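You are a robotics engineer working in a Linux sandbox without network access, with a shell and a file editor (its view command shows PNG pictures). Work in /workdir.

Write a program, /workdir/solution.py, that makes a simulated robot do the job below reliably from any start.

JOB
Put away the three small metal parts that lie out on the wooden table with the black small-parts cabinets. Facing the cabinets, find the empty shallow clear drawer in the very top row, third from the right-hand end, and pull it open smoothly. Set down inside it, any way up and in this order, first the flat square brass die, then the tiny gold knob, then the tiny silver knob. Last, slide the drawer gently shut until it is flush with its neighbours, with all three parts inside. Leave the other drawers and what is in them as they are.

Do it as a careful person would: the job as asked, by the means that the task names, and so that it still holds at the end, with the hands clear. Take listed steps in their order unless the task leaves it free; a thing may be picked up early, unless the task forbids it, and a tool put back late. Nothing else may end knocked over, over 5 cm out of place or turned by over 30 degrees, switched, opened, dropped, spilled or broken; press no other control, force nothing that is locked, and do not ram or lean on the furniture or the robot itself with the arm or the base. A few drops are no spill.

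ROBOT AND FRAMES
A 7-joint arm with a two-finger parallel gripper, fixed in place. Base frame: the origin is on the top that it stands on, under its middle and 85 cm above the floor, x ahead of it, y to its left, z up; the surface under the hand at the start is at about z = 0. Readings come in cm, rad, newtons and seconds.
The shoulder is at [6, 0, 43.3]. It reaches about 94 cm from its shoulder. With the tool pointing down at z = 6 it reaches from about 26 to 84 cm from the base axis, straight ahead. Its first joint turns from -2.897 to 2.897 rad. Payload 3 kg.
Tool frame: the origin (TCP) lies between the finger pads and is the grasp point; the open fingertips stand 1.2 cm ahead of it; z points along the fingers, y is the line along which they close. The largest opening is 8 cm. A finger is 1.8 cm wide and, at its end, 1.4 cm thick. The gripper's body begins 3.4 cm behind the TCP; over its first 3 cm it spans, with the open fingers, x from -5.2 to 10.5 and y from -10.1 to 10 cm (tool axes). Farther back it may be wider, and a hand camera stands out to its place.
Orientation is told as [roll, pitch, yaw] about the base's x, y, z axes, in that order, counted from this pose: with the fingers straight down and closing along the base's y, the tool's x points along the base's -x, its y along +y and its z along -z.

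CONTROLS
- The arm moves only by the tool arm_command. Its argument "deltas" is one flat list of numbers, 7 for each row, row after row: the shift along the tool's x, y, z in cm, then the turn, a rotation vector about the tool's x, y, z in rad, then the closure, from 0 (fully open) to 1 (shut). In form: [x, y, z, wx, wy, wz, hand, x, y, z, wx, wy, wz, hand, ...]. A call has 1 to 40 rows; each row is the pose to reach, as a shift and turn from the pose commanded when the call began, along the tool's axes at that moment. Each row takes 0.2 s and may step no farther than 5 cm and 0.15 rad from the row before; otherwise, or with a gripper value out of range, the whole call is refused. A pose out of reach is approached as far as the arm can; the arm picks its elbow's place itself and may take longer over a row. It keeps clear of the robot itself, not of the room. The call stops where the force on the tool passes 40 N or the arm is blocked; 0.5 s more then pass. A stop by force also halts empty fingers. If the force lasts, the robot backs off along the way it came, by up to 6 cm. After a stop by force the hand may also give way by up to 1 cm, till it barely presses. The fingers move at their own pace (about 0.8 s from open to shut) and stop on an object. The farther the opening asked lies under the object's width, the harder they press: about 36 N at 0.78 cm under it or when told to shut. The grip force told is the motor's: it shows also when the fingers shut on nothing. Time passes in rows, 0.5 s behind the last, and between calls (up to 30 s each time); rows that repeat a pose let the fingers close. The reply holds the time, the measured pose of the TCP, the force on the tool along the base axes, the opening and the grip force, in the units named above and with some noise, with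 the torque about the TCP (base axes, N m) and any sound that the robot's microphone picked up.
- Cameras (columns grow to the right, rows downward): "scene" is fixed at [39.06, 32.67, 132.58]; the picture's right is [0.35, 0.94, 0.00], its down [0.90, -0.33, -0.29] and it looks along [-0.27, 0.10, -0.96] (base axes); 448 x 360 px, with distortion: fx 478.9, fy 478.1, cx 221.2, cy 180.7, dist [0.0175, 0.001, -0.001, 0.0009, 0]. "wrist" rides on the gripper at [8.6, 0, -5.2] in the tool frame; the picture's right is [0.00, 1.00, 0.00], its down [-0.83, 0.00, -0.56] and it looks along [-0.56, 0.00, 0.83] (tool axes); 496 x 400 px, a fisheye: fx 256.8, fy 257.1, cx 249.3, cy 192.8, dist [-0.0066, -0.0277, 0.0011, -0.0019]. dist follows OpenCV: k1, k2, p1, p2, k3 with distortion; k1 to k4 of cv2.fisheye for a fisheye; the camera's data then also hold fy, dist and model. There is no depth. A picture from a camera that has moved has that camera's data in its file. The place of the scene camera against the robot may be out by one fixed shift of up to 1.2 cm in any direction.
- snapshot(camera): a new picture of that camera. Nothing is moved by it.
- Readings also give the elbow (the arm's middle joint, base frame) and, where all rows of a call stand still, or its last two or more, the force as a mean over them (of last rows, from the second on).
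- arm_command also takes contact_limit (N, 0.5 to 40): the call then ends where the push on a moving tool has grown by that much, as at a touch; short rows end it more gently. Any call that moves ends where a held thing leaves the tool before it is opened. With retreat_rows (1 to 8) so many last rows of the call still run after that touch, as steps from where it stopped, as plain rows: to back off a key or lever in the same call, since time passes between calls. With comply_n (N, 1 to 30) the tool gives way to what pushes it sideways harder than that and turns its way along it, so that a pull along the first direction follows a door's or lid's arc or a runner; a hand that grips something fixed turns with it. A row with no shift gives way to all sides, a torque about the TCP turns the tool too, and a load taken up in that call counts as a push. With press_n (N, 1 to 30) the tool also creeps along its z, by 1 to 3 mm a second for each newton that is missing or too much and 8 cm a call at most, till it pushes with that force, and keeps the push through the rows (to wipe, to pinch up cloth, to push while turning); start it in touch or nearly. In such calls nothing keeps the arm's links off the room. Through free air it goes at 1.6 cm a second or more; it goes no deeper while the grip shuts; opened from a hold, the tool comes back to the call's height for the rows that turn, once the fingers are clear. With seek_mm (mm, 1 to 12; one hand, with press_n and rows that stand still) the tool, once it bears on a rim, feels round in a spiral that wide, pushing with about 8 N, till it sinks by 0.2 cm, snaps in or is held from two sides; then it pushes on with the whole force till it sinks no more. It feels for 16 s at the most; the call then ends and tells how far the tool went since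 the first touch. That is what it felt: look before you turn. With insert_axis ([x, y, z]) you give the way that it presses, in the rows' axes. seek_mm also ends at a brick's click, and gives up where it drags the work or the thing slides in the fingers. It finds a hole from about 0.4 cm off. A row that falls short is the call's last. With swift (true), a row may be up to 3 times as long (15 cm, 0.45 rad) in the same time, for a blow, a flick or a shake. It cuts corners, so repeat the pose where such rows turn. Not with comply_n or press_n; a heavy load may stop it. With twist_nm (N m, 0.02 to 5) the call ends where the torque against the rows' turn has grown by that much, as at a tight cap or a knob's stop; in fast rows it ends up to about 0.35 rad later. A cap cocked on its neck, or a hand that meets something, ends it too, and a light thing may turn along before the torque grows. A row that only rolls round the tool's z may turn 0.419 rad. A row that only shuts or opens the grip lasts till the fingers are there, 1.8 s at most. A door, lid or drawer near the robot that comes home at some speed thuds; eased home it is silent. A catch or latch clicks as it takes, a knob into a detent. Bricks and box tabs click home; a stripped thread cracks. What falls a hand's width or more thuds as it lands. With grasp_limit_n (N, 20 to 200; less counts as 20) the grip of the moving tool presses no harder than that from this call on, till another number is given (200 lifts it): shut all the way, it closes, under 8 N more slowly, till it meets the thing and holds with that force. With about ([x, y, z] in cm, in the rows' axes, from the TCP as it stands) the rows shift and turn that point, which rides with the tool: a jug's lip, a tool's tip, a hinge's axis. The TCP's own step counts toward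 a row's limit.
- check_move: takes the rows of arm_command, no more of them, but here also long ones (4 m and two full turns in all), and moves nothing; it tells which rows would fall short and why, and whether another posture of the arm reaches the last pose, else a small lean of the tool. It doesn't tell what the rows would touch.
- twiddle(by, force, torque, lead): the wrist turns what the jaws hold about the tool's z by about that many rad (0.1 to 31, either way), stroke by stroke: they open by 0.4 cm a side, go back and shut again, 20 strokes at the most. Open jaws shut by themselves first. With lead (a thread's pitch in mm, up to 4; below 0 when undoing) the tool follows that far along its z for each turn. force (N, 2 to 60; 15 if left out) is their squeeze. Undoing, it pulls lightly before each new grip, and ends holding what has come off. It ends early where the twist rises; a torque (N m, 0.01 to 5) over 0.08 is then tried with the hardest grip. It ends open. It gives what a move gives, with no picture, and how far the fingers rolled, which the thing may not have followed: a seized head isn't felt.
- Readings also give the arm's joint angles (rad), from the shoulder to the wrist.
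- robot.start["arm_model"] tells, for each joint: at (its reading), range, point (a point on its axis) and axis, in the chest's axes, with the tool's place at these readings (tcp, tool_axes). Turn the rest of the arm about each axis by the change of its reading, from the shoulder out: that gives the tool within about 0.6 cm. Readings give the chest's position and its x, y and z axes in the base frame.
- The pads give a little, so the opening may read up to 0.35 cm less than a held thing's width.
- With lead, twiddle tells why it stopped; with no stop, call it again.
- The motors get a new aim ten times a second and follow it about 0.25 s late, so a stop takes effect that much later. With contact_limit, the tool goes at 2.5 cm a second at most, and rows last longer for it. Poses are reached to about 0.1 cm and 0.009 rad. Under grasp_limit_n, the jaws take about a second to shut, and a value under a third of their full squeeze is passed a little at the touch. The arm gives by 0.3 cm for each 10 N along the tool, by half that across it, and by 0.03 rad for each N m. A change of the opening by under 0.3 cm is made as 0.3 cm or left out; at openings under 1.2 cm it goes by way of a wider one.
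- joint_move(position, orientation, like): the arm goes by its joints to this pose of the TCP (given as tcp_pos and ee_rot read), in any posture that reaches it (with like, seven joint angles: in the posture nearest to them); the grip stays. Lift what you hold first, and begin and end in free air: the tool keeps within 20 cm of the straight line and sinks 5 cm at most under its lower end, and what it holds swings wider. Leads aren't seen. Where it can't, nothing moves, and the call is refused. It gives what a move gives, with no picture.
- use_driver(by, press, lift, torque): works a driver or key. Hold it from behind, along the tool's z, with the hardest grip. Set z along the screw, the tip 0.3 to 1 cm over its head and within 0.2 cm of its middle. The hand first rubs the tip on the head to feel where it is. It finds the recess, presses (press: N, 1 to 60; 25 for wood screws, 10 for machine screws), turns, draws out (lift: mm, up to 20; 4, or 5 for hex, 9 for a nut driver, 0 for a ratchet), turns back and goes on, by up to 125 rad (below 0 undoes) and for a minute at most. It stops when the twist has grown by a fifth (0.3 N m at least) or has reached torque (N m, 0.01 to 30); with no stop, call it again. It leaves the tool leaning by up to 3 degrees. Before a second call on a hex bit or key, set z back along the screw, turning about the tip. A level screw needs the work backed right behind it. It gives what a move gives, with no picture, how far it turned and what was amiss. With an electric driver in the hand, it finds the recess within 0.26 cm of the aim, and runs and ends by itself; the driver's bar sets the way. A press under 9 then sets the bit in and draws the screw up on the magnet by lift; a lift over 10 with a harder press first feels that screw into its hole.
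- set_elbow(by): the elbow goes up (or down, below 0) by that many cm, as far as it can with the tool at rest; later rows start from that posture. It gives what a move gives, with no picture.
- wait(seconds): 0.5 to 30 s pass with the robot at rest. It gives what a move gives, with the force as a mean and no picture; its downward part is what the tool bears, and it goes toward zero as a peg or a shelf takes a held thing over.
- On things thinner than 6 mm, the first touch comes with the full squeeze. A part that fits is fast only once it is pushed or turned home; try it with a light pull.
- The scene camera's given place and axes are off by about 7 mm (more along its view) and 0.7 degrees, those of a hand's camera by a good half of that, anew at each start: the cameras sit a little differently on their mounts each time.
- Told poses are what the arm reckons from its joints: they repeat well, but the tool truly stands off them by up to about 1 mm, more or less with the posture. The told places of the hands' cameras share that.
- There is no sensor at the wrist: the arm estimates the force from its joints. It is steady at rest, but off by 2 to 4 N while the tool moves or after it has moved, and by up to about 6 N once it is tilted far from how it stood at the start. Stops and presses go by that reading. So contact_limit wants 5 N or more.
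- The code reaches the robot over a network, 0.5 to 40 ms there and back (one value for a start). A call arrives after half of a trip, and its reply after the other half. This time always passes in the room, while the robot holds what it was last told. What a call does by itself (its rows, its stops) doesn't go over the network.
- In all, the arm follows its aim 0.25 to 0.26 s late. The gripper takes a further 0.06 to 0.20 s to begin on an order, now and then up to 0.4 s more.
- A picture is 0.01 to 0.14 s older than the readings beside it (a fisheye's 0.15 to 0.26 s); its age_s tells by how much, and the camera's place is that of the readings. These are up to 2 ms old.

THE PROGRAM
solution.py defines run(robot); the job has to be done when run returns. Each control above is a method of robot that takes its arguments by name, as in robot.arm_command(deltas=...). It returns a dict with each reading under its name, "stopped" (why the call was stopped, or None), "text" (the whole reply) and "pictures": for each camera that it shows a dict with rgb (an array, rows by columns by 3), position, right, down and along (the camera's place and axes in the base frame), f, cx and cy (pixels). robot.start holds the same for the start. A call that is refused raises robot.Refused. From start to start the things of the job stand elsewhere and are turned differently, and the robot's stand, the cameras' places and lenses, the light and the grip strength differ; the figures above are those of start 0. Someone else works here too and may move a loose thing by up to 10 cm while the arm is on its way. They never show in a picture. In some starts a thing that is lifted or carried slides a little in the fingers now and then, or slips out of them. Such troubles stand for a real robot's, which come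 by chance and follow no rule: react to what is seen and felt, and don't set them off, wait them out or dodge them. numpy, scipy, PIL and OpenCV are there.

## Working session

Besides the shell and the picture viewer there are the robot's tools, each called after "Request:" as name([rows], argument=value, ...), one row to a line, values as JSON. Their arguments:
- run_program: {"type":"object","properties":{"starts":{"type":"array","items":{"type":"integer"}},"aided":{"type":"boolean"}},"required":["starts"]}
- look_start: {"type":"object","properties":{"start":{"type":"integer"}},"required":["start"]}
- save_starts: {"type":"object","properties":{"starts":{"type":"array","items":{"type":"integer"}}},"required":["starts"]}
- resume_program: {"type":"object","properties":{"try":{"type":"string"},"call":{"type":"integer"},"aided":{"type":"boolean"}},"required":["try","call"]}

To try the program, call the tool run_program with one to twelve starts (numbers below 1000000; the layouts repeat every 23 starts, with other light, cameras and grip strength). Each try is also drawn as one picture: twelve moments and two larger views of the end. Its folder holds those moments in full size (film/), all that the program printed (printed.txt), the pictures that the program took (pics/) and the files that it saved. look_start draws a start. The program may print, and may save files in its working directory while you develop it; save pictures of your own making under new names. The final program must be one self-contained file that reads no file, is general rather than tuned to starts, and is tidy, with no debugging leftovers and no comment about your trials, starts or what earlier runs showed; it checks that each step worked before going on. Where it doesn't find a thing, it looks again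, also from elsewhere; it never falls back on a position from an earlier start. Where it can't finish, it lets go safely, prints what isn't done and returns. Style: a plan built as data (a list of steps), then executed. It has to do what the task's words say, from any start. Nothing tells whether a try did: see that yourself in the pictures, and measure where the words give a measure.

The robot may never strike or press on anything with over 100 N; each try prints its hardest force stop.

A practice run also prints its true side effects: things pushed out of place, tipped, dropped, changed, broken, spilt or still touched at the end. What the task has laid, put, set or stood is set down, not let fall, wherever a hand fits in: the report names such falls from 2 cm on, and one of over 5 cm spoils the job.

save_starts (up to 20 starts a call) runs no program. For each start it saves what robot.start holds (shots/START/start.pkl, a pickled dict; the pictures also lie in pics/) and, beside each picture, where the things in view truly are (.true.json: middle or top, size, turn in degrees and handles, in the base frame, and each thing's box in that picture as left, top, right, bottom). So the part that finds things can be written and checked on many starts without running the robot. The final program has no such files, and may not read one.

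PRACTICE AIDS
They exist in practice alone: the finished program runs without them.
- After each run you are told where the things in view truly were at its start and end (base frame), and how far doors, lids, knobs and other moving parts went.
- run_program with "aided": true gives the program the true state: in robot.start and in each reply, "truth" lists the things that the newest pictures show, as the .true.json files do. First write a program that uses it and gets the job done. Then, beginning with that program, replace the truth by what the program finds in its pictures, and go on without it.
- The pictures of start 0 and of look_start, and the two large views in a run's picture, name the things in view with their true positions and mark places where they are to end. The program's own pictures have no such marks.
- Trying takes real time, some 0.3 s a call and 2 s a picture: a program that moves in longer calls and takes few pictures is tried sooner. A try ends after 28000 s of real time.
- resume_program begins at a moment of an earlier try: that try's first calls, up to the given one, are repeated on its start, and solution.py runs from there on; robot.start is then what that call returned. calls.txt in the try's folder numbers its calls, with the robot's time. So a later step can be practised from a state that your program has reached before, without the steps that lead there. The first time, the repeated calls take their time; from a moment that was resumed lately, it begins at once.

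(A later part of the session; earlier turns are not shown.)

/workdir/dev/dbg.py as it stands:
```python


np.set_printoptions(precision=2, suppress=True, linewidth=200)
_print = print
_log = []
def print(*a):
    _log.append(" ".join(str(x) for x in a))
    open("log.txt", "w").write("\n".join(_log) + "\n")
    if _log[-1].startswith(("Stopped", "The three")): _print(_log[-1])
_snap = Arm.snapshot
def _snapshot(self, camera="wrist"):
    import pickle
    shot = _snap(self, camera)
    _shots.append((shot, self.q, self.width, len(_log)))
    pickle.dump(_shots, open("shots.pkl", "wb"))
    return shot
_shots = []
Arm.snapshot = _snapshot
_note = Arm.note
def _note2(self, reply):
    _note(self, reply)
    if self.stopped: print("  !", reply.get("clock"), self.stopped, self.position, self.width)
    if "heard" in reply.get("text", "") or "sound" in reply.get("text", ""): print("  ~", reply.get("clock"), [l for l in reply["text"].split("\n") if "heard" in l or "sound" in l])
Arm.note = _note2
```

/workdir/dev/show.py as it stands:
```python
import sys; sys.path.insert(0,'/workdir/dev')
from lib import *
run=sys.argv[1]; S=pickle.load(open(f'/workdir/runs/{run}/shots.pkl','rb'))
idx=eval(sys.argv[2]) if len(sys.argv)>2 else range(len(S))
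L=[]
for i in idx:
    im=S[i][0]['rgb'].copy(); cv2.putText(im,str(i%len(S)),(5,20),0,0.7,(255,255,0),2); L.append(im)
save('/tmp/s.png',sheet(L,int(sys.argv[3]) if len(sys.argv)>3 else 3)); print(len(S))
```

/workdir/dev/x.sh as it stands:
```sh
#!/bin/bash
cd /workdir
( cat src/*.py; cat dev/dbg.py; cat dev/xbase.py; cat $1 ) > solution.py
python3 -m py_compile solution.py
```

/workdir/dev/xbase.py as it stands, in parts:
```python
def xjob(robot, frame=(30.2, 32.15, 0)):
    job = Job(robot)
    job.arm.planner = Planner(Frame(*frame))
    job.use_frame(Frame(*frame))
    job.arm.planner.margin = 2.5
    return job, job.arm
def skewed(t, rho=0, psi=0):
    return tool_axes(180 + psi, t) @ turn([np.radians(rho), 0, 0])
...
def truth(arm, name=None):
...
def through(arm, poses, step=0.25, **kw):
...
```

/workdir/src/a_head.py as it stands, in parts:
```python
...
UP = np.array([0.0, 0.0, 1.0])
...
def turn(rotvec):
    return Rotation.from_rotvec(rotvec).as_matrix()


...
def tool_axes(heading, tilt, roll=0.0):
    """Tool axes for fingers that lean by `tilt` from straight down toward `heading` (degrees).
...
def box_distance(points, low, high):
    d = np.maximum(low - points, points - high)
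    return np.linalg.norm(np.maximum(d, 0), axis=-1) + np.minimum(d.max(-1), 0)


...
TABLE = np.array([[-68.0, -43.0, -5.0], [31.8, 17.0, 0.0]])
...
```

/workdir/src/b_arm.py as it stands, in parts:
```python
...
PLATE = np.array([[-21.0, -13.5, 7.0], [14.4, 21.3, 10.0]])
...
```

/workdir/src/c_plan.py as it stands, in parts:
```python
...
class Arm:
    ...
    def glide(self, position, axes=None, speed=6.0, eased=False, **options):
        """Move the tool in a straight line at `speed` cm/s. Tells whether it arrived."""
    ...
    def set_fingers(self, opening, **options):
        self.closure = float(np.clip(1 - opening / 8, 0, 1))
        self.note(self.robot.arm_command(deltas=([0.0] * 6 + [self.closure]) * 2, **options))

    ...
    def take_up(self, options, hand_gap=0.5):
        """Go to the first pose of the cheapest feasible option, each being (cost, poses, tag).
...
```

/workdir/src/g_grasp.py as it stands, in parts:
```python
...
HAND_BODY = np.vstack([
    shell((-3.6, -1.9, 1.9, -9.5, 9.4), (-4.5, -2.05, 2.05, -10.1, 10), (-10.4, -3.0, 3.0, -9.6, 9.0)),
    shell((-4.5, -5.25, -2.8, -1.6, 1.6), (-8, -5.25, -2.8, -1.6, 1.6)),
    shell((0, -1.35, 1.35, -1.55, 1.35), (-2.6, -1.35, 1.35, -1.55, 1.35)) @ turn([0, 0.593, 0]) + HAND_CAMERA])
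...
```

Request:
resume_program(try="022_start43", call=31, aided=true)

```text
start 43: the program ran to its end; ended at 66 s after 10 calls; force stops 0; side effects: brass die is still touched; picture: runs/023_start43/film.png
truly, at the start (base frame, cm): third top second small parts cabinet drawer middle [30.2, 39.5, 54.9], slid to 0.0 (shut 0.0, open 12.5); brass die middle [29.4, -2.2, 0.6], turned 44.0 degrees; lid knob middle [54.1, 11.9, 1.1], turned 64.0 degrees; third top third small parts cabinet drawer middle [39.9, 39.5, 54.9], slid to 0.0 (shut 0.0, open 12.5); third top left small parts cabinet drawer middle [20.5, 39.5, 54.9], slid to 0.0 (shut 0.0, open 12.5); third top right small parts cabinet drawer middle [49.6, 39.5, 54.9], slid to 0.0 (shut 0.0, open 12.5); third second second small parts cabinet drawer middle [30.2, 39.5, 47.6], slid to 0.0 (shut 0.0, open 12.5); third second third small parts cabinet drawer middle [39.9, 39.5, 47.6], slid to 0.0 (shut 0.0, open 12.5); third second left small parts cabinet drawer middle [20.5, 39.5, 47.6], slid to 0.0 (shut 0.0, open 12.5); fourth top right small parts cabinet drawer middle [4.6, 39.5, 54.9], slid to 0.0 (shut 0.0, open 12.5); third second right small parts cabinet drawer middle [49.6, 39.5, 47.6], slid to 0.0 (shut 0.0, open 12.5); third third second small parts cabinet drawer middle [30.2, 39.5, 40.3], slid to 0.0 (shut 0.0, open 12.5); third third third small parts cabinet drawer middle [39.9, 39.5, 40.3], slid to 0.0 (shut 0.0, open 12.5); third third left small parts cabinet drawer middle [20.5, 39.5, 40.3], slid to 0.0 (shut 0.0, open 12.5); fourth second right small parts cabinet drawer middle [4.6, 39.5, 47.6], slid to 0.0 (shut 0.0, open 12.5); third third right small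 parts cabinet drawer middle [49.6, 39.5, 40.3], slid to 0.0 (shut 0.0, open 12.5)
truly, at the end (base frame, cm): third top second small parts cabinet drawer middle [30.2, 39.5, 54.9], slid to 0.0 (shut 0.0, open 12.5); brass die middle [23.7, 10.2, 5.1], turned 90.0 degrees; lid knob middle [10.0, 10.0, 1.1], turned 174.0 degrees; store table spares drawer middle [12.0, 3.8, -12.7], slid to 0.0 (shut 0.0, open 32.0); satin lining middle [51.7, 0.6, 0.1], its own corners [[59.1, 7.5, 0.1], [45.3, 7.8, 0.1], [44.5, -5.9, 0.1], [58.3, -6.2, 0.2]], 100% lying open; box hinge leaf middle [20.5, 39.0, 1.2], turned to 0.0 degrees (shut 0.0, open 150.0); bottom second small parts cabinet drawer middle [30.2, 39.5, 2.9], slid to 0.0 (shut 0.0, open 12.5); bottom left small parts cabinet drawer middle [20.5, 39.5, 2.9], slid to 0.0 (shut 0.0, open 12.5); third left small parts cabinet drawer middle [20.5, 39.5, 10.2], slid to 0.0 (shut 0.0, open 12.5); box hinge middle [20.5, 40.1, 1.5], turned 180.0 degrees; second left small parts cabinet drawer middle [20.5, 39.5, 17.5], slid to 0.0 (shut 0.0, open 12.5); top second small parts cabinet drawer middle [30.2, 39.5, 24.8], slid to 0.0 (shut 0.0, open 12.5); top left small parts cabinet drawer middle [20.5, 39.5, 24.8], slid to 0.0 (shut 0.0, open 12.5); second bottom right small parts cabinet drawer middle [4.6, 39.5, 2.9], slid to 0.0 (shut 0.0, open 12.5); second third right small parts cabinet drawer middle [4.6, 39.5, 10.2], slid to 0.0 (shut 0.0, open 12.5); second second right small parts cabinet drawer middle [4.6, 39.5, 17.5], slid to 0.0 (shut 0.0, open 12.5)
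truly, parts that move: third top second small parts cabinet drawer slides from 0 (shut) to 125 (open) mm: 0 at the start, 0 to 0 on the way, 0 at the end; third top third small parts cabinet drawer slides from 0 (shut) to 125 (open) mm: 0 at the start, 0 to 0 on the way, 0 at the end; third top left small parts cabinet drawer slides from 0 (shut) to 125 (open) mm: 0 at the start, 0 to 0 on the way, 0 at the end; third top right small parts cabinet drawer slides from 0 (shut) to 125 (open) mm: 0 at the start, 0 to 0 on the way, 0 at the end; third second second small parts cabinet drawer slides from 0 (shut) to 125 (open) mm: 0 at the start, 0 to 0 on the way, 0 at the end; third second third small parts cabinet drawer slides from 0 (shut) to 125 (open) mm: 0 at the start, 0 to 0 on the way, 0 at the end; third second left small parts cabinet drawer slides from 0 (shut) to 125 (open) mm: 0 at the start, 0 to 0 on the way, 0 at the end; fourth top right small parts cabinet drawer slides from 0 (shut) to 125 (open) mm: 0 at the start, 0 to 0 on the way, 0 at the end
```

```bash
cd /workdir; d=$(ls -d runs/* | tail -1); echo $d; grep -v "54.1" $d/log.txt | sed 's/np.float64//g'; python3 dev/show.py $(basename $d)
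```

```text
runs/023_start43
[11.85 10.25  4.14] [0.7 4.8 0.5]
rows 19
[13.36 10.11  3.35] [-2.2  3.5  4.2]
rows 24
[18.99 10.28  3.55] [ 2.5  3.1 -2.6]
   T {'name': 'brass die', 'centre': [18.8, 10.1, 6.5], 'size': [4.0, 4.0, 1.2], 'yaw': 90.0, 'tilt': 4, 'foot_top_z': [5.8, 7.2]}
   T {'name': 'brass die', 'centre': [23.7, 10.2, 5.1], 'size': [4.0, 4.0, 1.2], 'yaw': 90.0, 'tilt': 11, 'foot_top_z': [4.2, 6.1]}
   T {'name': 'lid knob', 'centre': [10.0, 10.0, 1.1], 'size': [1.6, 1.5, 2.2], 'yaw': 174.0, 'tilt': 0, 'foot_top_z': [0.0, 2.2]}
2
```

View /tmp/s.png

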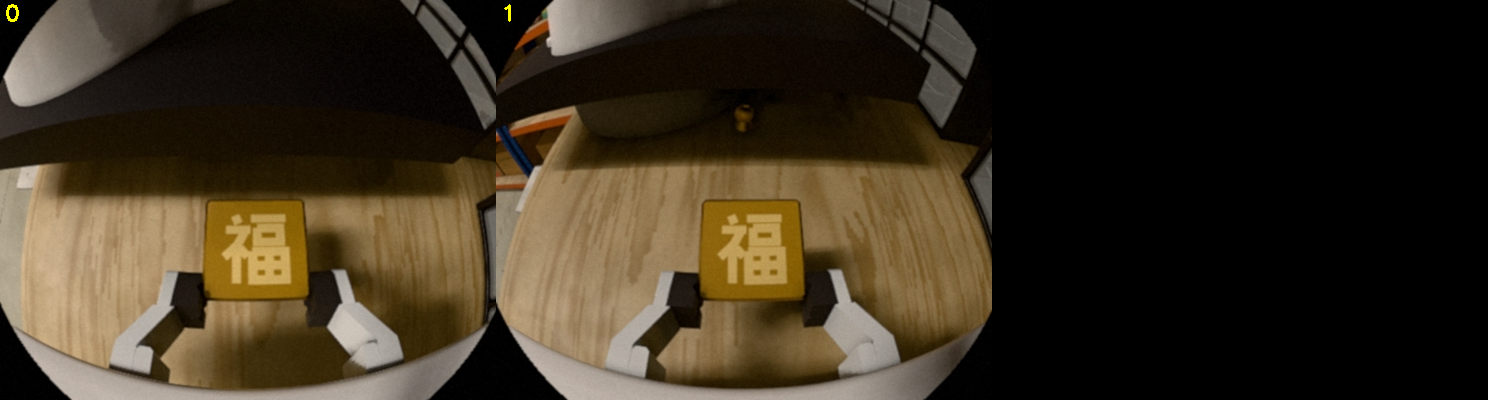

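```bash
cd /workdir; cat > /tmp/e.py <<'E'
def run(robot):
    job, arm = xjob(robot)
    arm.closure = 1
    y = 10.2
    P = lambda t, x, z: (np.array([x, y, z]), skewed(t))
    arm.glide(*P(76, 15, 4.3))
    arm.glide(*P(76, 11.85, 4.2), speed=2); print(arm.position, arm.force)
    through(arm, [P(72, 11.8, 3.85)], 0.12)
    through(arm, [P(72, 14, 3.85)], 0.25)
    through(arm, [P(72, 18, 3.85)], 0.25)
    arm.glide(*P(74, 18, 5))
    arm.glide(*P(74, 26, 5))
    truth(arm)
E
dev/x.sh /tmp/e.py
```

```text
(no output)
```

Request:
resume_program(try="022_start43", call=31, aided=true)

```text
start 43: the program ran to its end; ended at 62 s after 9 calls; force stops 0; side effects: brass die is still touched; picture: runs/024_start43/film.png
truly, at the start (base frame, cm): third top second small parts cabinet drawer middle [30.2, 39.5, 54.9], slid to 0.0 (shut 0.0, open 12.5); brass die middle [29.4, -2.2, 0.6], turned 44.0 degrees; lid knob middle [54.1, 11.9, 1.1], turned 64.0 degrees; third top third small parts cabinet drawer middle [39.9, 39.5, 54.9], slid to 0.0 (shut 0.0, open 12.5); third top left small parts cabinet drawer middle [20.5, 39.5, 54.9], slid to 0.0 (shut 0.0, open 12.5); third top right small parts cabinet drawer middle [49.6, 39.5, 54.9], slid to 0.0 (shut 0.0, open 12.5); third second second small parts cabinet drawer middle [30.2, 39.5, 47.6], slid to 0.0 (shut 0.0, open 12.5); third second third small parts cabinet drawer middle [39.9, 39.5, 47.6], slid to 0.0 (shut 0.0, open 12.5); third second left small parts cabinet drawer middle [20.5, 39.5, 47.6], slid to 0.0 (shut 0.0, open 12.5); fourth top right small parts cabinet drawer middle [4.6, 39.5, 54.9], slid to 0.0 (shut 0.0, open 12.5); third second right small parts cabinet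 drawer middle [49.6, 39.5, 47.6], slid to 0.0 (shut 0.0, open 12.5); third third second small parts cabinet drawer middle [30.2, 39.5, 40.3], slid to 0.0 (shut 0.0, open 12.5); third third third small parts cabinet drawer middle [39.9, 39.5, 40.3], slid to 0.0 (shut 0.0, open 12.5); third third left small parts cabinet drawer middle [20.5, 39.5, 40.3], slid to 0.0 (shut 0.0, open 12.5); fourth second right small parts cabinet drawer middle [4.6, 39.5, 47.6], slid to 0.0 (shut 0.0, open 12.5); third third right small parts cabinet drawer middle [49.6, 39.5, 40.3], slid to 0.0 (shut 0.0, open 12.5)
truly, at the end (base frame, cm): third top second small parts cabinet drawer middle [30.2, 39.5, 54.9], slid to 0.0 (shut 0.0, open 12.5); brass die middle [23.7, 10.3, 4.5], turned 90.0 degrees; lid knob middle [10.0, 10.0, 1.1], turned 174.0 degrees; store table spares drawer middle [12.0, 3.8, -12.7], slid to 0.0 (shut 0.0, open 32.0); satin lining middle [51.7, 0.6, 0.1], its own corners [[59.1, 7.5, 0.1], [45.3, 7.8, 0.1], [44.5, -5.9, 0.1], [58.3, -6.2, 0.2]], 100% lying open; box hinge leaf middle [20.5, 39.0, 1.2], turned to 0.0 degrees (shut 0.0, open 150.0); bottom second small parts cabinet drawer middle [30.2, 39.5, 2.9], slid to 0.0 (shut 0.0, open 12.5); bottom left small parts cabinet drawer middle [20.5, 39.5, 2.9], slid to 0.0 (shut 0.0, open 12.5); third left small parts cabinet drawer middle [20.5, 39.5, 10.2], slid to 0.0 (shut 0.0, open 12.5); box hinge middle [20.5, 40.1, 1.5], turned 180.0 degrees; second second small parts cabinet drawer middle [30.2, 39.5, 17.5], slid to 0.0 (shut 0.0, open 12.5); second left small parts cabinet drawer middle [20.5, 39.5, 17.5], slid to 0.0 (shut 0.0, open 12.5); top second small parts cabinet drawer middle [30.2, 39.5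, 24.8], slid to 0.0 (shut 0.0, open 12.5); top left small parts cabinet drawer middle [20.5, 39.5, 24.8], slid to 0.0 (shut 0.0, open 12.5); second bottom right small parts cabinet drawer middle [4.6, 39.5, 2.9], slid to 0.0 (shut 0.0, open 12.5); second third right small parts cabinet drawer middle [4.6, 39.5, 10.2], slid to 0.0 (shut 0.0, open 12.5)
truly, parts that move: third top second small parts cabinet drawer slides from 0 (shut) to 125 (open) mm: 0 at the start, 0 to 0 on the way, 0 at the end; third top third small parts cabinet drawer slides from 0 (shut) to 125 (open) mm: 0 at the start, 0 to 0 on the way, 0 at the end; third top left small parts cabinet drawer slides from 0 (shut) to 125 (open) mm: 0 at the start, 0 to 0 on the way, 0 at the end; third top right small parts cabinet drawer slides from 0 (shut) to 125 (open) mm: 0 at the start, 0 to 0 on the way, 0 at the end; third second second small parts cabinet drawer slides from 0 (shut) to 125 (open) mm: 0 at the start, 0 to 0 on the way, 0 at the end; third second third small parts cabinet drawer slides from 0 (shut) to 125 (open) mm: 0 at the start, 0 to 0 on the way, 0 at the end; third second left small parts cabinet drawer slides from 0 (shut) to 125 (open) mm: 0 at the start, 0 to 0 on the way, 0 at the end; fourth top right small parts cabinet drawer slides from 0 (shut) to 125 (open) mm: 0 at the start, 0 to 0 on the way, 0 at the end
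```

```bash
cd /workdir; d=$(ls -d runs/* | tail -1); echo $d; grep -v "54.1" $d/log.txt | sed 's/np.float64//g'
```

```text
runs/024_start43
[11.85 10.25  4.14] [0.7 4.8 0.5]
rows 3
[11.78 10.15  3.93] [1.7 4.2 3.1]
rows 9
[13.93 10.2   3.84] [-0.3  4.5  2.5]
rows 17
[18.08 10.18  3.75] [ 2.2  4.9 -0.2]
   T {'name': 'brass die', 'centre': [23.7, 10.3, 4.5], 'size': [4.0, 4.0, 1.2], 'yaw': 90.0, 'tilt': 12, 'foot_top_z': [3.5, 5.5]}
   T {'name': 'lid knob', 'centre': [10.0, 10.0, 1.1], 'size': [1.6, 1.5, 2.2], 'yaw': 174.0, 'tilt': 0, 'foot_top_z': [0.0, 2.2]}
```

```bash
cd /workdir; cat > /tmp/e.py <<'E'
def run(robot):
    job, arm = xjob(robot)
    arm.closure = 1 - 4.8 / 8
    arm.glide(np.array([32, 8, 4.3]), tool_axes(90, 15), eased=True)
    arm.set_fingers(0); arm.glide(arm.position + 5 * UP)
    y = 10.1
    P = lambda t, x, z: (np.array([x, y, z]), skewed(t))
    pl = arm.planner
    TABLE[1, 2] = -1.2
    r = arm.take_up([(0, [P(80, 27, 10), P(80, 18, 5)], None)]); print(r is not None, arm.q)
    if r is None: return
    truth(arm)
    arm.glide(*P(80, 16, 4.95))
    arm.glide(*P(80, 11.85, 4.9), speed=2); print(arm.position, arm.force)
    through(arm, [P(79, 11.65, 4.48)], 0.12)
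    through(arm, [P(79, 19, 4.48)], 0.5)
    arm.glide(*P(80, 18.7, 6))
    arm.glide(*P(80, 26, 8))
    truth(arm)
E
dev/x.sh /tmp/e.py
```

```text
(no output)
```

Request:
resume_program(try="021_start43", call=20, aided=true)

```text
start 43: the program ran to its end; ended at 60 s after 17 calls; force stops 0; side effects: brass die is still touched; picture: runs/025_start43/film.png
truly, at the start (base frame, cm): third top second small parts cabinet drawer middle [30.2, 39.5, 54.9], slid to 0.0 (shut 0.0, open 12.5); brass die middle [29.4, -2.2, 0.6], turned 44.0 degrees; lid knob middle [54.1, 11.9, 1.1], turned 64.0 degrees; third top third small parts cabinet drawer middle [39.9, 39.5, 54.9], slid to 0.0 (shut 0.0, open 12.5); third top left small parts cabinet drawer middle [20.5, 39.5, 54.9], slid to 0.0 (shut 0.0, open 12.5); third top right small parts cabinet drawer middle [49.6, 39.5, 54.9], slid to 0.0 (shut 0.0, open 12.5); third second second small parts cabinet drawer middle [30.2, 39.5, 47.6], slid to 0.0 (shut 0.0, open 12.5); third second third small parts cabinet drawer middle [39.9, 39.5, 47.6], slid to 0.0 (shut 0.0, open 12.5); third second left small parts cabinet drawer middle [20.5, 39.5, 47.6], slid to 0.0 (shut 0.0, open 12.5); fourth top right small parts cabinet drawer middle [4.6, 39.5, 54.9], slid to 0.0 (shut 0.0, open 12.5); third second right small parts cabinet drawer middle [49.6, 39.5, 47.6], slid to 0.0 (shut 0.0, open 12.5); third third second small parts cabinet drawer middle [30.2, 39.5, 40.3], slid to 0.0 (shut 0.0, open 12.5); third third third small parts cabinet drawer middle [39.9, 39.5, 40.3], slid to 0.0 (shut 0.0, open 12.5); third third left small parts cabinet drawer middle [20.5, 39.5, 40.3], slid to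 0.0 (shut 0.0, open 12.5); fourth second right small parts cabinet drawer middle [4.6, 39.5, 47.6], slid to 0.0 (shut 0.0, open 12.5); third third right small parts cabinet drawer middle [49.6, 39.5, 40.3], slid to 0.0 (shut 0.0, open 12.5)
truly, at the end (base frame, cm): third top second small parts cabinet drawer middle [30.2, 39.5, 54.9], slid to 0.0 (shut 0.0, open 12.5); brass die middle [23.9, 10.1, 7.0], turned 90.0 degrees; lid knob middle [16.0, 9.8, 1.1], turned 173.0 degrees; store table spares drawer middle [12.0, 3.8, -12.7], slid to 0.0 (shut 0.0, open 32.0); satin lining middle [51.7, 0.6, 0.1], its own corners [[59.1, 7.5, 0.1], [45.3, 7.8, 0.1], [44.5, -5.9, 0.1], [58.3, -6.2, 0.2]], 100% lying open; third left small parts cabinet drawer middle [20.5, 39.5, 10.2], slid to 0.0 (shut 0.0, open 12.5); bottom second small parts cabinet drawer middle [30.2, 39.5, 2.9], slid to 0.0 (shut 0.0, open 12.5); box hinge leaf middle [20.5, 39.0, 1.2], turned to 0.0 degrees (shut 0.0, open 150.0); bottom left small parts cabinet drawer middle [20.5, 39.5, 2.9], slid to 0.0 (shut 0.0, open 12.5); box hinge middle [20.5, 40.1, 1.5], turned 180.0 degrees; second second small parts cabinet drawer middle [30.2, 39.5, 17.5], slid to 0.0 (shut 0.0, open 12.5); second left small parts cabinet drawer middle [20.5, 39.5, 17.5], slid to 0.0 (shut 0.0, open 12.5); top second small parts cabinet drawer middle [30.2, 39.5, 24.8], slid to 0.0 (shut 0.0, open 12.5); top left small parts cabinet drawer middle [20.5, 39.5, 24.8], slid to 0.0 (shut 0.0, open 12.5); second third right small parts cabinet drawer middle [4.6, 39.5, 10.2], slid to 0.0 (shut 0.0, open 12.5); second bottom right small parts cabinet drawer middle [4.6, 39.5, 2.9], slid to 0.0 (shut 0.0, open 12.5)
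truly, parts that move: third top second small parts cabinet drawer slides from 0 (shut) to 125 (open) mm: 0 at the start, 0 to 0 on the way, 0 at the end; third top third small parts cabinet drawer slides from 0 (shut) to 125 (open) mm: 0 at the start, 0 to 0 on the way, 0 at the end; third top left small parts cabinet drawer slides from 0 (shut) to 125 (open) mm: 0 at the start, 0 to 0 on the way, 0 at the end; third top right small parts cabinet drawer slides from 0 (shut) to 125 (open) mm: 0 at the start, 0 to 0 on the way, 0 at the end; third second second small parts cabinet drawer slides from 0 (shut) to 125 (open) mm: 0 at the start, 0 to 0 on the way, 0 at the end; third second third small parts cabinet drawer slides from 0 (shut) to 125 (open) mm: 0 at the start, 0 to 0 on the way, 0 at the end; third second left small parts cabinet drawer slides from 0 (shut) to 125 (open) mm: 0 at the start, 0 to 0 on the way, 0 at the end; fourth top right small parts cabinet drawer slides from 0 (shut) to 125 (open) mm: 0 at the start, 0 to 0 on the way, 0 at the end
```

```bash
cd /workdir; d=$(ls -d runs/* | tail -1); echo $d; grep -v "54.1" $d/log.txt | sed 's/np.float64//g'; tail -12 $d/calls.txt
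```

```text
runs/025_start43
True [ 0.41  0.81 -0.14  2.22  0.33  1.54 -0.06]
   T {'name': 'brass die', 'centre': [24.9, 10.1, 9.0], 'size': [4.0, 4.0, 1.2], 'yaw': 90.0, 'tilt': 25, 'foot_top_z': [7.6, 10.4]}
   T {'name': 'lid knob', 'centre': [8.4, 10.0, 1.1], 'size': [1.6, 1.5, 2.2], 'yaw': 174.0, 'tilt': 0, 'foot_top_z': [0.0, 2.2]}
[11.88 10.13  4.93] [2.4 3.9 0.4]
rows 5
[11.56 10.14  4.53] [1.7 3.9 6.4]
rows 15
[19.07 10.03  4.44] [-0.7  4.1  1.1]
   T {'name': 'brass die', 'centre': [23.9, 10.1, 7.0], 'size': [4.0, 4.0, 1.2], 'yaw': 90.0, 'tilt': 23, 'foot_top_z': [5.7, 8.4]}
   T {'name': 'lid knob', 'centre': [16.0, 9.8, 1.1], 'size': [1.6, 1.5, 2.2], 'yaw': 173.0, 'tilt': 0, 'foot_top_z': [0.0, 2.2]}
26 42.6 s joint_move
27 44.4 s joint_move
28 45.4 s wait
29 45.4 s snapshot
30 48.2 s arm_command
31 50.9 s arm_command
32 52.5 s arm_command
33 56.0 s arm_command
34 56.9 s arm_command
35 58.9 s arm_command
36 59.9 s wait
37 59.9 s snapshot
```

```bash
cd /workdir; cat > /tmp/o3.py <<'E'
import sys,re; sys.path.insert(0,'/workdir/dev')
from lib import *
def skewed(t, rho=0, psi=0):
    return tool_axes(180 + psi, t) @ turn([np.radians(rho), 0, 0])
D=[]
for l in open('/workdir/runs/016_start7/log.txt'):
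    if l.startswith('L'):
        a=l.split(); y,t,z,rho,psi,x=map(float,a[1:7]); D.append((y,t,z,rho,psi,x+float(re.findall(r"'([\d.]+)'\)",l)[0])))
for l in open('/workdir/runs/022_start43/log.txt'):
    if l.startswith('L'):
        t=float(l.split()[1])
        for z,x in re.findall(r"\(([\d.]+), np.float64\(([\d.]+)\)",l): D.append((10.2,t,float(z),0,0,float(x)))
PL=[];L0=[]
for y,t,z,rho,psi,x in D:
    P=HAND_BODY@skewed(t,rho,psi).T+[x,y,z]
    g=box_distance(P,*PLATE); up=P[P[:,2]>10.3]; k=np.hypot(up[:,0]-6,up[:,1]).argmin()
    if g.min()<0.65: PL.append((y,t,z,rho,psi,round(g.min(),2),HAND_BODY[g.argmin()].round(1).tolist()))
    else: L0.append((y,t,rho,psi,up[k].round(1).tolist(),round(np.hypot(up[k,0]-6,up[k,1]),2),round(g.min(),1)))
for r in PL: print(*r)
for r in L0: print(*r)
E
python3 /tmp/o3.py
```

```text
10.7 45.0 1.8 0.0 0.0 0.21 [2.1, -10.1, -5.0]
10.7 45.0 1.8 20.0 0.0 -0.2 [2.6, 7.1, -7.9]
10.7 45.0 1.8 -20.0 0.0 0.65 [7.5, -1.6, -6.0]
10.7 45.0 1.8 0.0 10.0 0.07 [2.2, 9.8, -5.5]
10.7 45.0 1.8 0.0 -10.0 0.16 [2.1, -10.1, -5.0]
10.7 45.0 1.8 0.0 30.0 -0.01 [2.2, 9.8, -5.5]
10.7 45.0 1.8 0.0 -30.0 0.1 [2.2, -10.0, -5.5]
10.7 55.0 2.0 0.0 0.0 0.23 [2.2, -10.0, -5.5]
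10.7 55.0 2.0 20.0 0.0 -0.26 [2.7, 7.5, -8.4]
10.7 55.0 2.0 0.0 10.0 0.05 [2.2, 9.2, -5.5]
10.7 55.0 2.0 0.0 -10.0 0.19 [2.2, -10.0, -5.5]
10.7 55.0 2.0 0.0 30.0 0.05 [2.2, 9.8, -5.5]
10.7 55.0 2.0 0.0 -30.0 0.05 [2.2, -10.0, -5.5]
10.7 58.0 2.3 0.0 0.0 0.25 [2.1, -10.1, -5.0]
10.7 58.0 2.3 20.0 0.0 -0.19 [2.6, 6.5, -7.9]
10.7 58.0 2.3 0.0 10.0 -0.03 [2.2, 9.8, -5.5]
10.7 58.0 2.3 0.0 -10.0 0.25 [2.1, -10.1, -5.0]
10.7 58.0 2.3 0.0 30.0 -0.08 [2.2, 9.8, -5.5]
10.7 58.0 2.3 0.0 -30.0 0.11 [2.2, -10.0, -5.5]
10.7 67.0 3.4 0.0 0.0 0.23 [2.0, -9.8, -4.0]
10.7 67.0 3.4 20.0 0.0 -0.16 [2.4, 7.8, -7.0]
10.7 67.0 3.4 -20.0 0.0 0.31 [2.4, -9.3, -6.5]
10.7 67.0 3.4 0.0 10.0 0.05 [2.0, 10.0, -4.5]
10.7 67.0 3.4 0.0 -10.0 0.2 [2.0, -9.8, -4.0]
10.7 67.0 3.4 0.0 30.0 -0.05 [2.0, 10.0, -4.5]
10.7 67.0 3.4 0.0 -30.0 -0.01 [2.0, -10.1, -4.5]
4.2 45.0 1.8 0.0 -30.0 0.41 [2.1, -10.1, -5.0]
4.2 55.0 2.0 0.0 30.0 0.05 [2.2, 9.8, -5.5]
4.2 55.0 2.0 0.0 -30.0 0.14 [2.2, -10.0, -5.5]
4.2 58.0 2.3 0.0 30.0 -0.0 [2.2, 9.8, -5.5]
4.2 58.0 2.3 0.0 -30.0 0.11 [2.2, -10.0, -5.5]
4.2 67.0 3.4 0.0 30.0 -0.01 [2.0, 10.0, -4.5]
4.2 67.0 3.4 0.0 -30.0 0.09 [2.0, -10.1, -4.5]
-8.0 45.0 1.8 -20.0 0.0 0.04 [2.4, -2.8, -6.5]
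-8.0 45.0 1.8 0.0 10.0 0.41 [2.1, 9.9, -5.0]
-8.0 45.0 1.8 0.0 30.0 0.09 [2.2, 9.8, -5.5]
-8.0 45.0 1.8 0.0 -30.0 0.24 [2.1, -5.4, -5.0]
-8.0 55.0 2.0 -20.0 0.0 0.01 [2.4, -2.2, -6.5]
-8.0 55.0 2.0 0.0 10.0 0.13 [2.2, 9.8, -5.5]
-8.0 55.0 2.0 0.0 30.0 0.05 [2.2, 9.8, -5.5]
-8.0 55.0 2.0 0.0 -30.0 0.05 [2.2, -4.2, -5.5]
-8.0 58.0 2.3 -20.0 0.0 -0.01 [2.4, -2.8, -6.5]
-8.0 58.0 2.3 0.0 10.0 0.25 [2.1, 9.9, -5.0]
-8.0 58.0 2.3 0.0 -10.0 0.34 [2.1, -4.8, -5.0]
-8.0 58.0 2.3 0.0 30.0 -0.0 [2.2, 9.8, -5.5]
-8.0 58.0 2.3 0.0 -30.0 0.17 [2.2, -4.2, -5.5]
-8.0 67.0 3.4 -20.0 0.0 0.25 [2.1, -3.0, -5.0]
-8.0 67.0 3.4 0.0 10.0 0.38 [2.0, 9.7, -4.0]
-8.0 67.0 3.4 0.0 -10.0 0.24 [2.0, -5.1, -4.0]
-8.0 67.0 3.4 0.0 30.0 0.04 [2.0, 10.0, -4.5]
-8.0 67.0 3.4 0.0 -30.0 0.2 [2.0, -4.5, -4.0]
10.2 60.0 3.4 0 0 0.31 [1.9, -9.5, -3.6]
10.2 60.0 3.8 0 0 0.37 [1.9, -9.5, -3.6]
10.2 60.0 4.2 0 0 0.37 [1.9, -9.5, -3.6]
10.2 65.0 3.4 0 0 0.35 [2.0, -9.8, -4.0]
10.2 65.0 3.8 0 0 0.36 [1.9, -9.5, -3.6]
10.2 65.0 4.2 0 0 0.46 [1.9, -9.5, -3.6]
10.2 70.0 3.4 0 0 0.35 [2.0, -10.1, -4.5]
10.2 70.0 3.8 0 0 0.3 [1.9, -9.5, -3.6]
10.2 70.0 4.2 0 0 0.43 [1.9, -9.5, -3.6]
10.2 70.0 4.6 0 0 0.43 [1.9, -9.5, -3.6]
10.2 73.0 3.4 0 0 0.32 [2.0, -10.1, -4.5]
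10.2 73.0 3.8 0 0 0.32 [2.0, -9.8, -4.0]
10.2 73.0 4.2 0 0 0.39 [1.9, -9.5, -3.6]
10.2 73.0 4.6 0 0 0.49 [1.9, -9.5, -3.6]
10.2 76.0 3.4 0 0 0.53 [2.0, -10.1, -4.5]
10.2 76.0 3.8 0 0 0.31 [2.0, -9.8, -4.0]
10.2 76.0 4.2 0 0 0.34 [1.9, -9.5, -3.6]
10.2 76.0 4.6 0 0 0.53 [1.9, -9.5, -3.6]
10.2 80.0 3.8 0 0 0.44 [2.0, -10.1, -4.5]
10.2 80.0 4.2 0 0 0.3 [1.9, -9.5, -3.6]
10.2 80.0 4.6 0 0 0.42 [1.9, -9.5, -3.6]
10.2 80.0 5.0 0 0 0.62 [1.9, -9.5, -3.6]
10.7 55.0 -20.0 0.0 [12.4, 7.0, 14.0] 9.48 1.0
10.7 58.0 -20.0 0.0 [11.9, 7.5, 12.8] 9.53 1.2
4.2 45.0 0.0 0.0 [14.7, 2.6, 11.8] 9.04 1.8
4.2 45.0 20.0 0.0 [13.9, 4.2, 12.0] 8.92 1.0
4.2 45.0 -20.0 0.0 [14.8, 1.1, 11.2] 8.9 1.3
4.2 45.0 0.0 10.0 [14.9, 1.9, 11.8] 9.07 1.8
4.2 45.0 0.0 -10.0 [14.4, 3.2, 11.8] 9.04 1.8
4.2 45.0 0.0 30.0 [14.5, 3.4, 11.8] 9.2 0.8
4.2 55.0 0.0 0.0 [14.5, 2.6, 12.5] 8.84 2.4
4.2 55.0 20.0 0.0 [13.9, 4.2, 12.7] 8.9 1.4
4.2 55.0 -20.0 0.0 [14.5, 1.1, 12.0] 8.61 1.9
4.2 55.0 0.0 10.0 [14.6, 2.2, 12.5] 8.92 2.2
4.2 55.0 0.0 -10.0 [14.4, 2.9, 12.5] 8.85 2.3
4.2 58.0 0.0 0.0 [14.6, 2.6, 12.9] 8.99 2.7
4.2 58.0 20.0 0.0 [14.1, 4.2, 13.1] 9.13 1.8
4.2 58.0 -20.0 0.0 [14.7, 1.1, 12.5] 8.74 2.3
4.2 58.0 0.0 10.0 [14.7, 2.3, 12.9] 8.99 2.1
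4.2 58.0 0.0 -10.0 [14.5, 2.8, 12.9] 8.96 2.4
4.2 67.0 0.0 0.0 [15.0, 2.6, 14.1] 9.4 3.0
4.2 67.0 20.0 0.0 [14.6, 4.2, 14.2] 9.53 0.9
4.2 67.0 -20.0 0.0 [15.1, 1.1, 13.8] 9.15 1.8
4.2 67.0 0.0 10.0 [15.1, 2.6, 14.1] 9.45 1.1
4.2 67.0 0.0 -10.0 [15.0, 2.5, 14.1] 9.35 1.5
-8.0 45.0 0.0 0.0 [11.3, -6.7, 11.8] 8.59 1.3
-8.0 45.0 20.0 0.0 [13.7, -4.6, 13.8] 8.98 1.1
-8.0 45.0 0.0 -10.0 [11.9, -6.1, 11.8] 8.53 1.3
-8.0 55.0 0.0 0.0 [11.1, -6.8, 12.5] 8.44 1.3
-8.0 55.0 20.0 0.0 [13.1, -5.3, 12.1] 8.9 1.5
-8.0 55.0 0.0 -10.0 [11.3, -6.4, 12.5] 8.34 0.7
-8.0 58.0 0.0 0.0 [11.1, -6.8, 12.9] 8.47 1.0
-8.0 58.0 20.0 0.0 [13.1, -5.3, 12.5] 8.85 1.7
-8.0 67.0 0.0 0.0 [12.9, -6.8, 14.1] 9.68 0.9
-8.0 67.0 20.0 0.0 [13.7, -5.3, 13.8] 9.35 1.0
10.2 60.0 0 0 [12.2, 8.5, 15.2] 10.56 1.0
10.2 60.0 0 0 [12.8, 8.5, 15.6] 10.92 1.6
10.2 65.0 0 0 [12.6, 8.5, 15.3] 10.81 0.8
10.2 65.0 0 0 [13.4, 8.5, 15.7] 11.32 1.6
10.2 70.0 0 0 [14.0, 8.5, 15.7] 11.68 1.4
10.2 73.0 0 0 [14.2, 8.5, 15.6] 11.85 1.3
10.2 76.0 0 0 [14.4, 8.5, 15.5] 11.96 1.0
10.2 80.0 0 0 [13.2, 8.5, 13.7] 11.17 0.8
```

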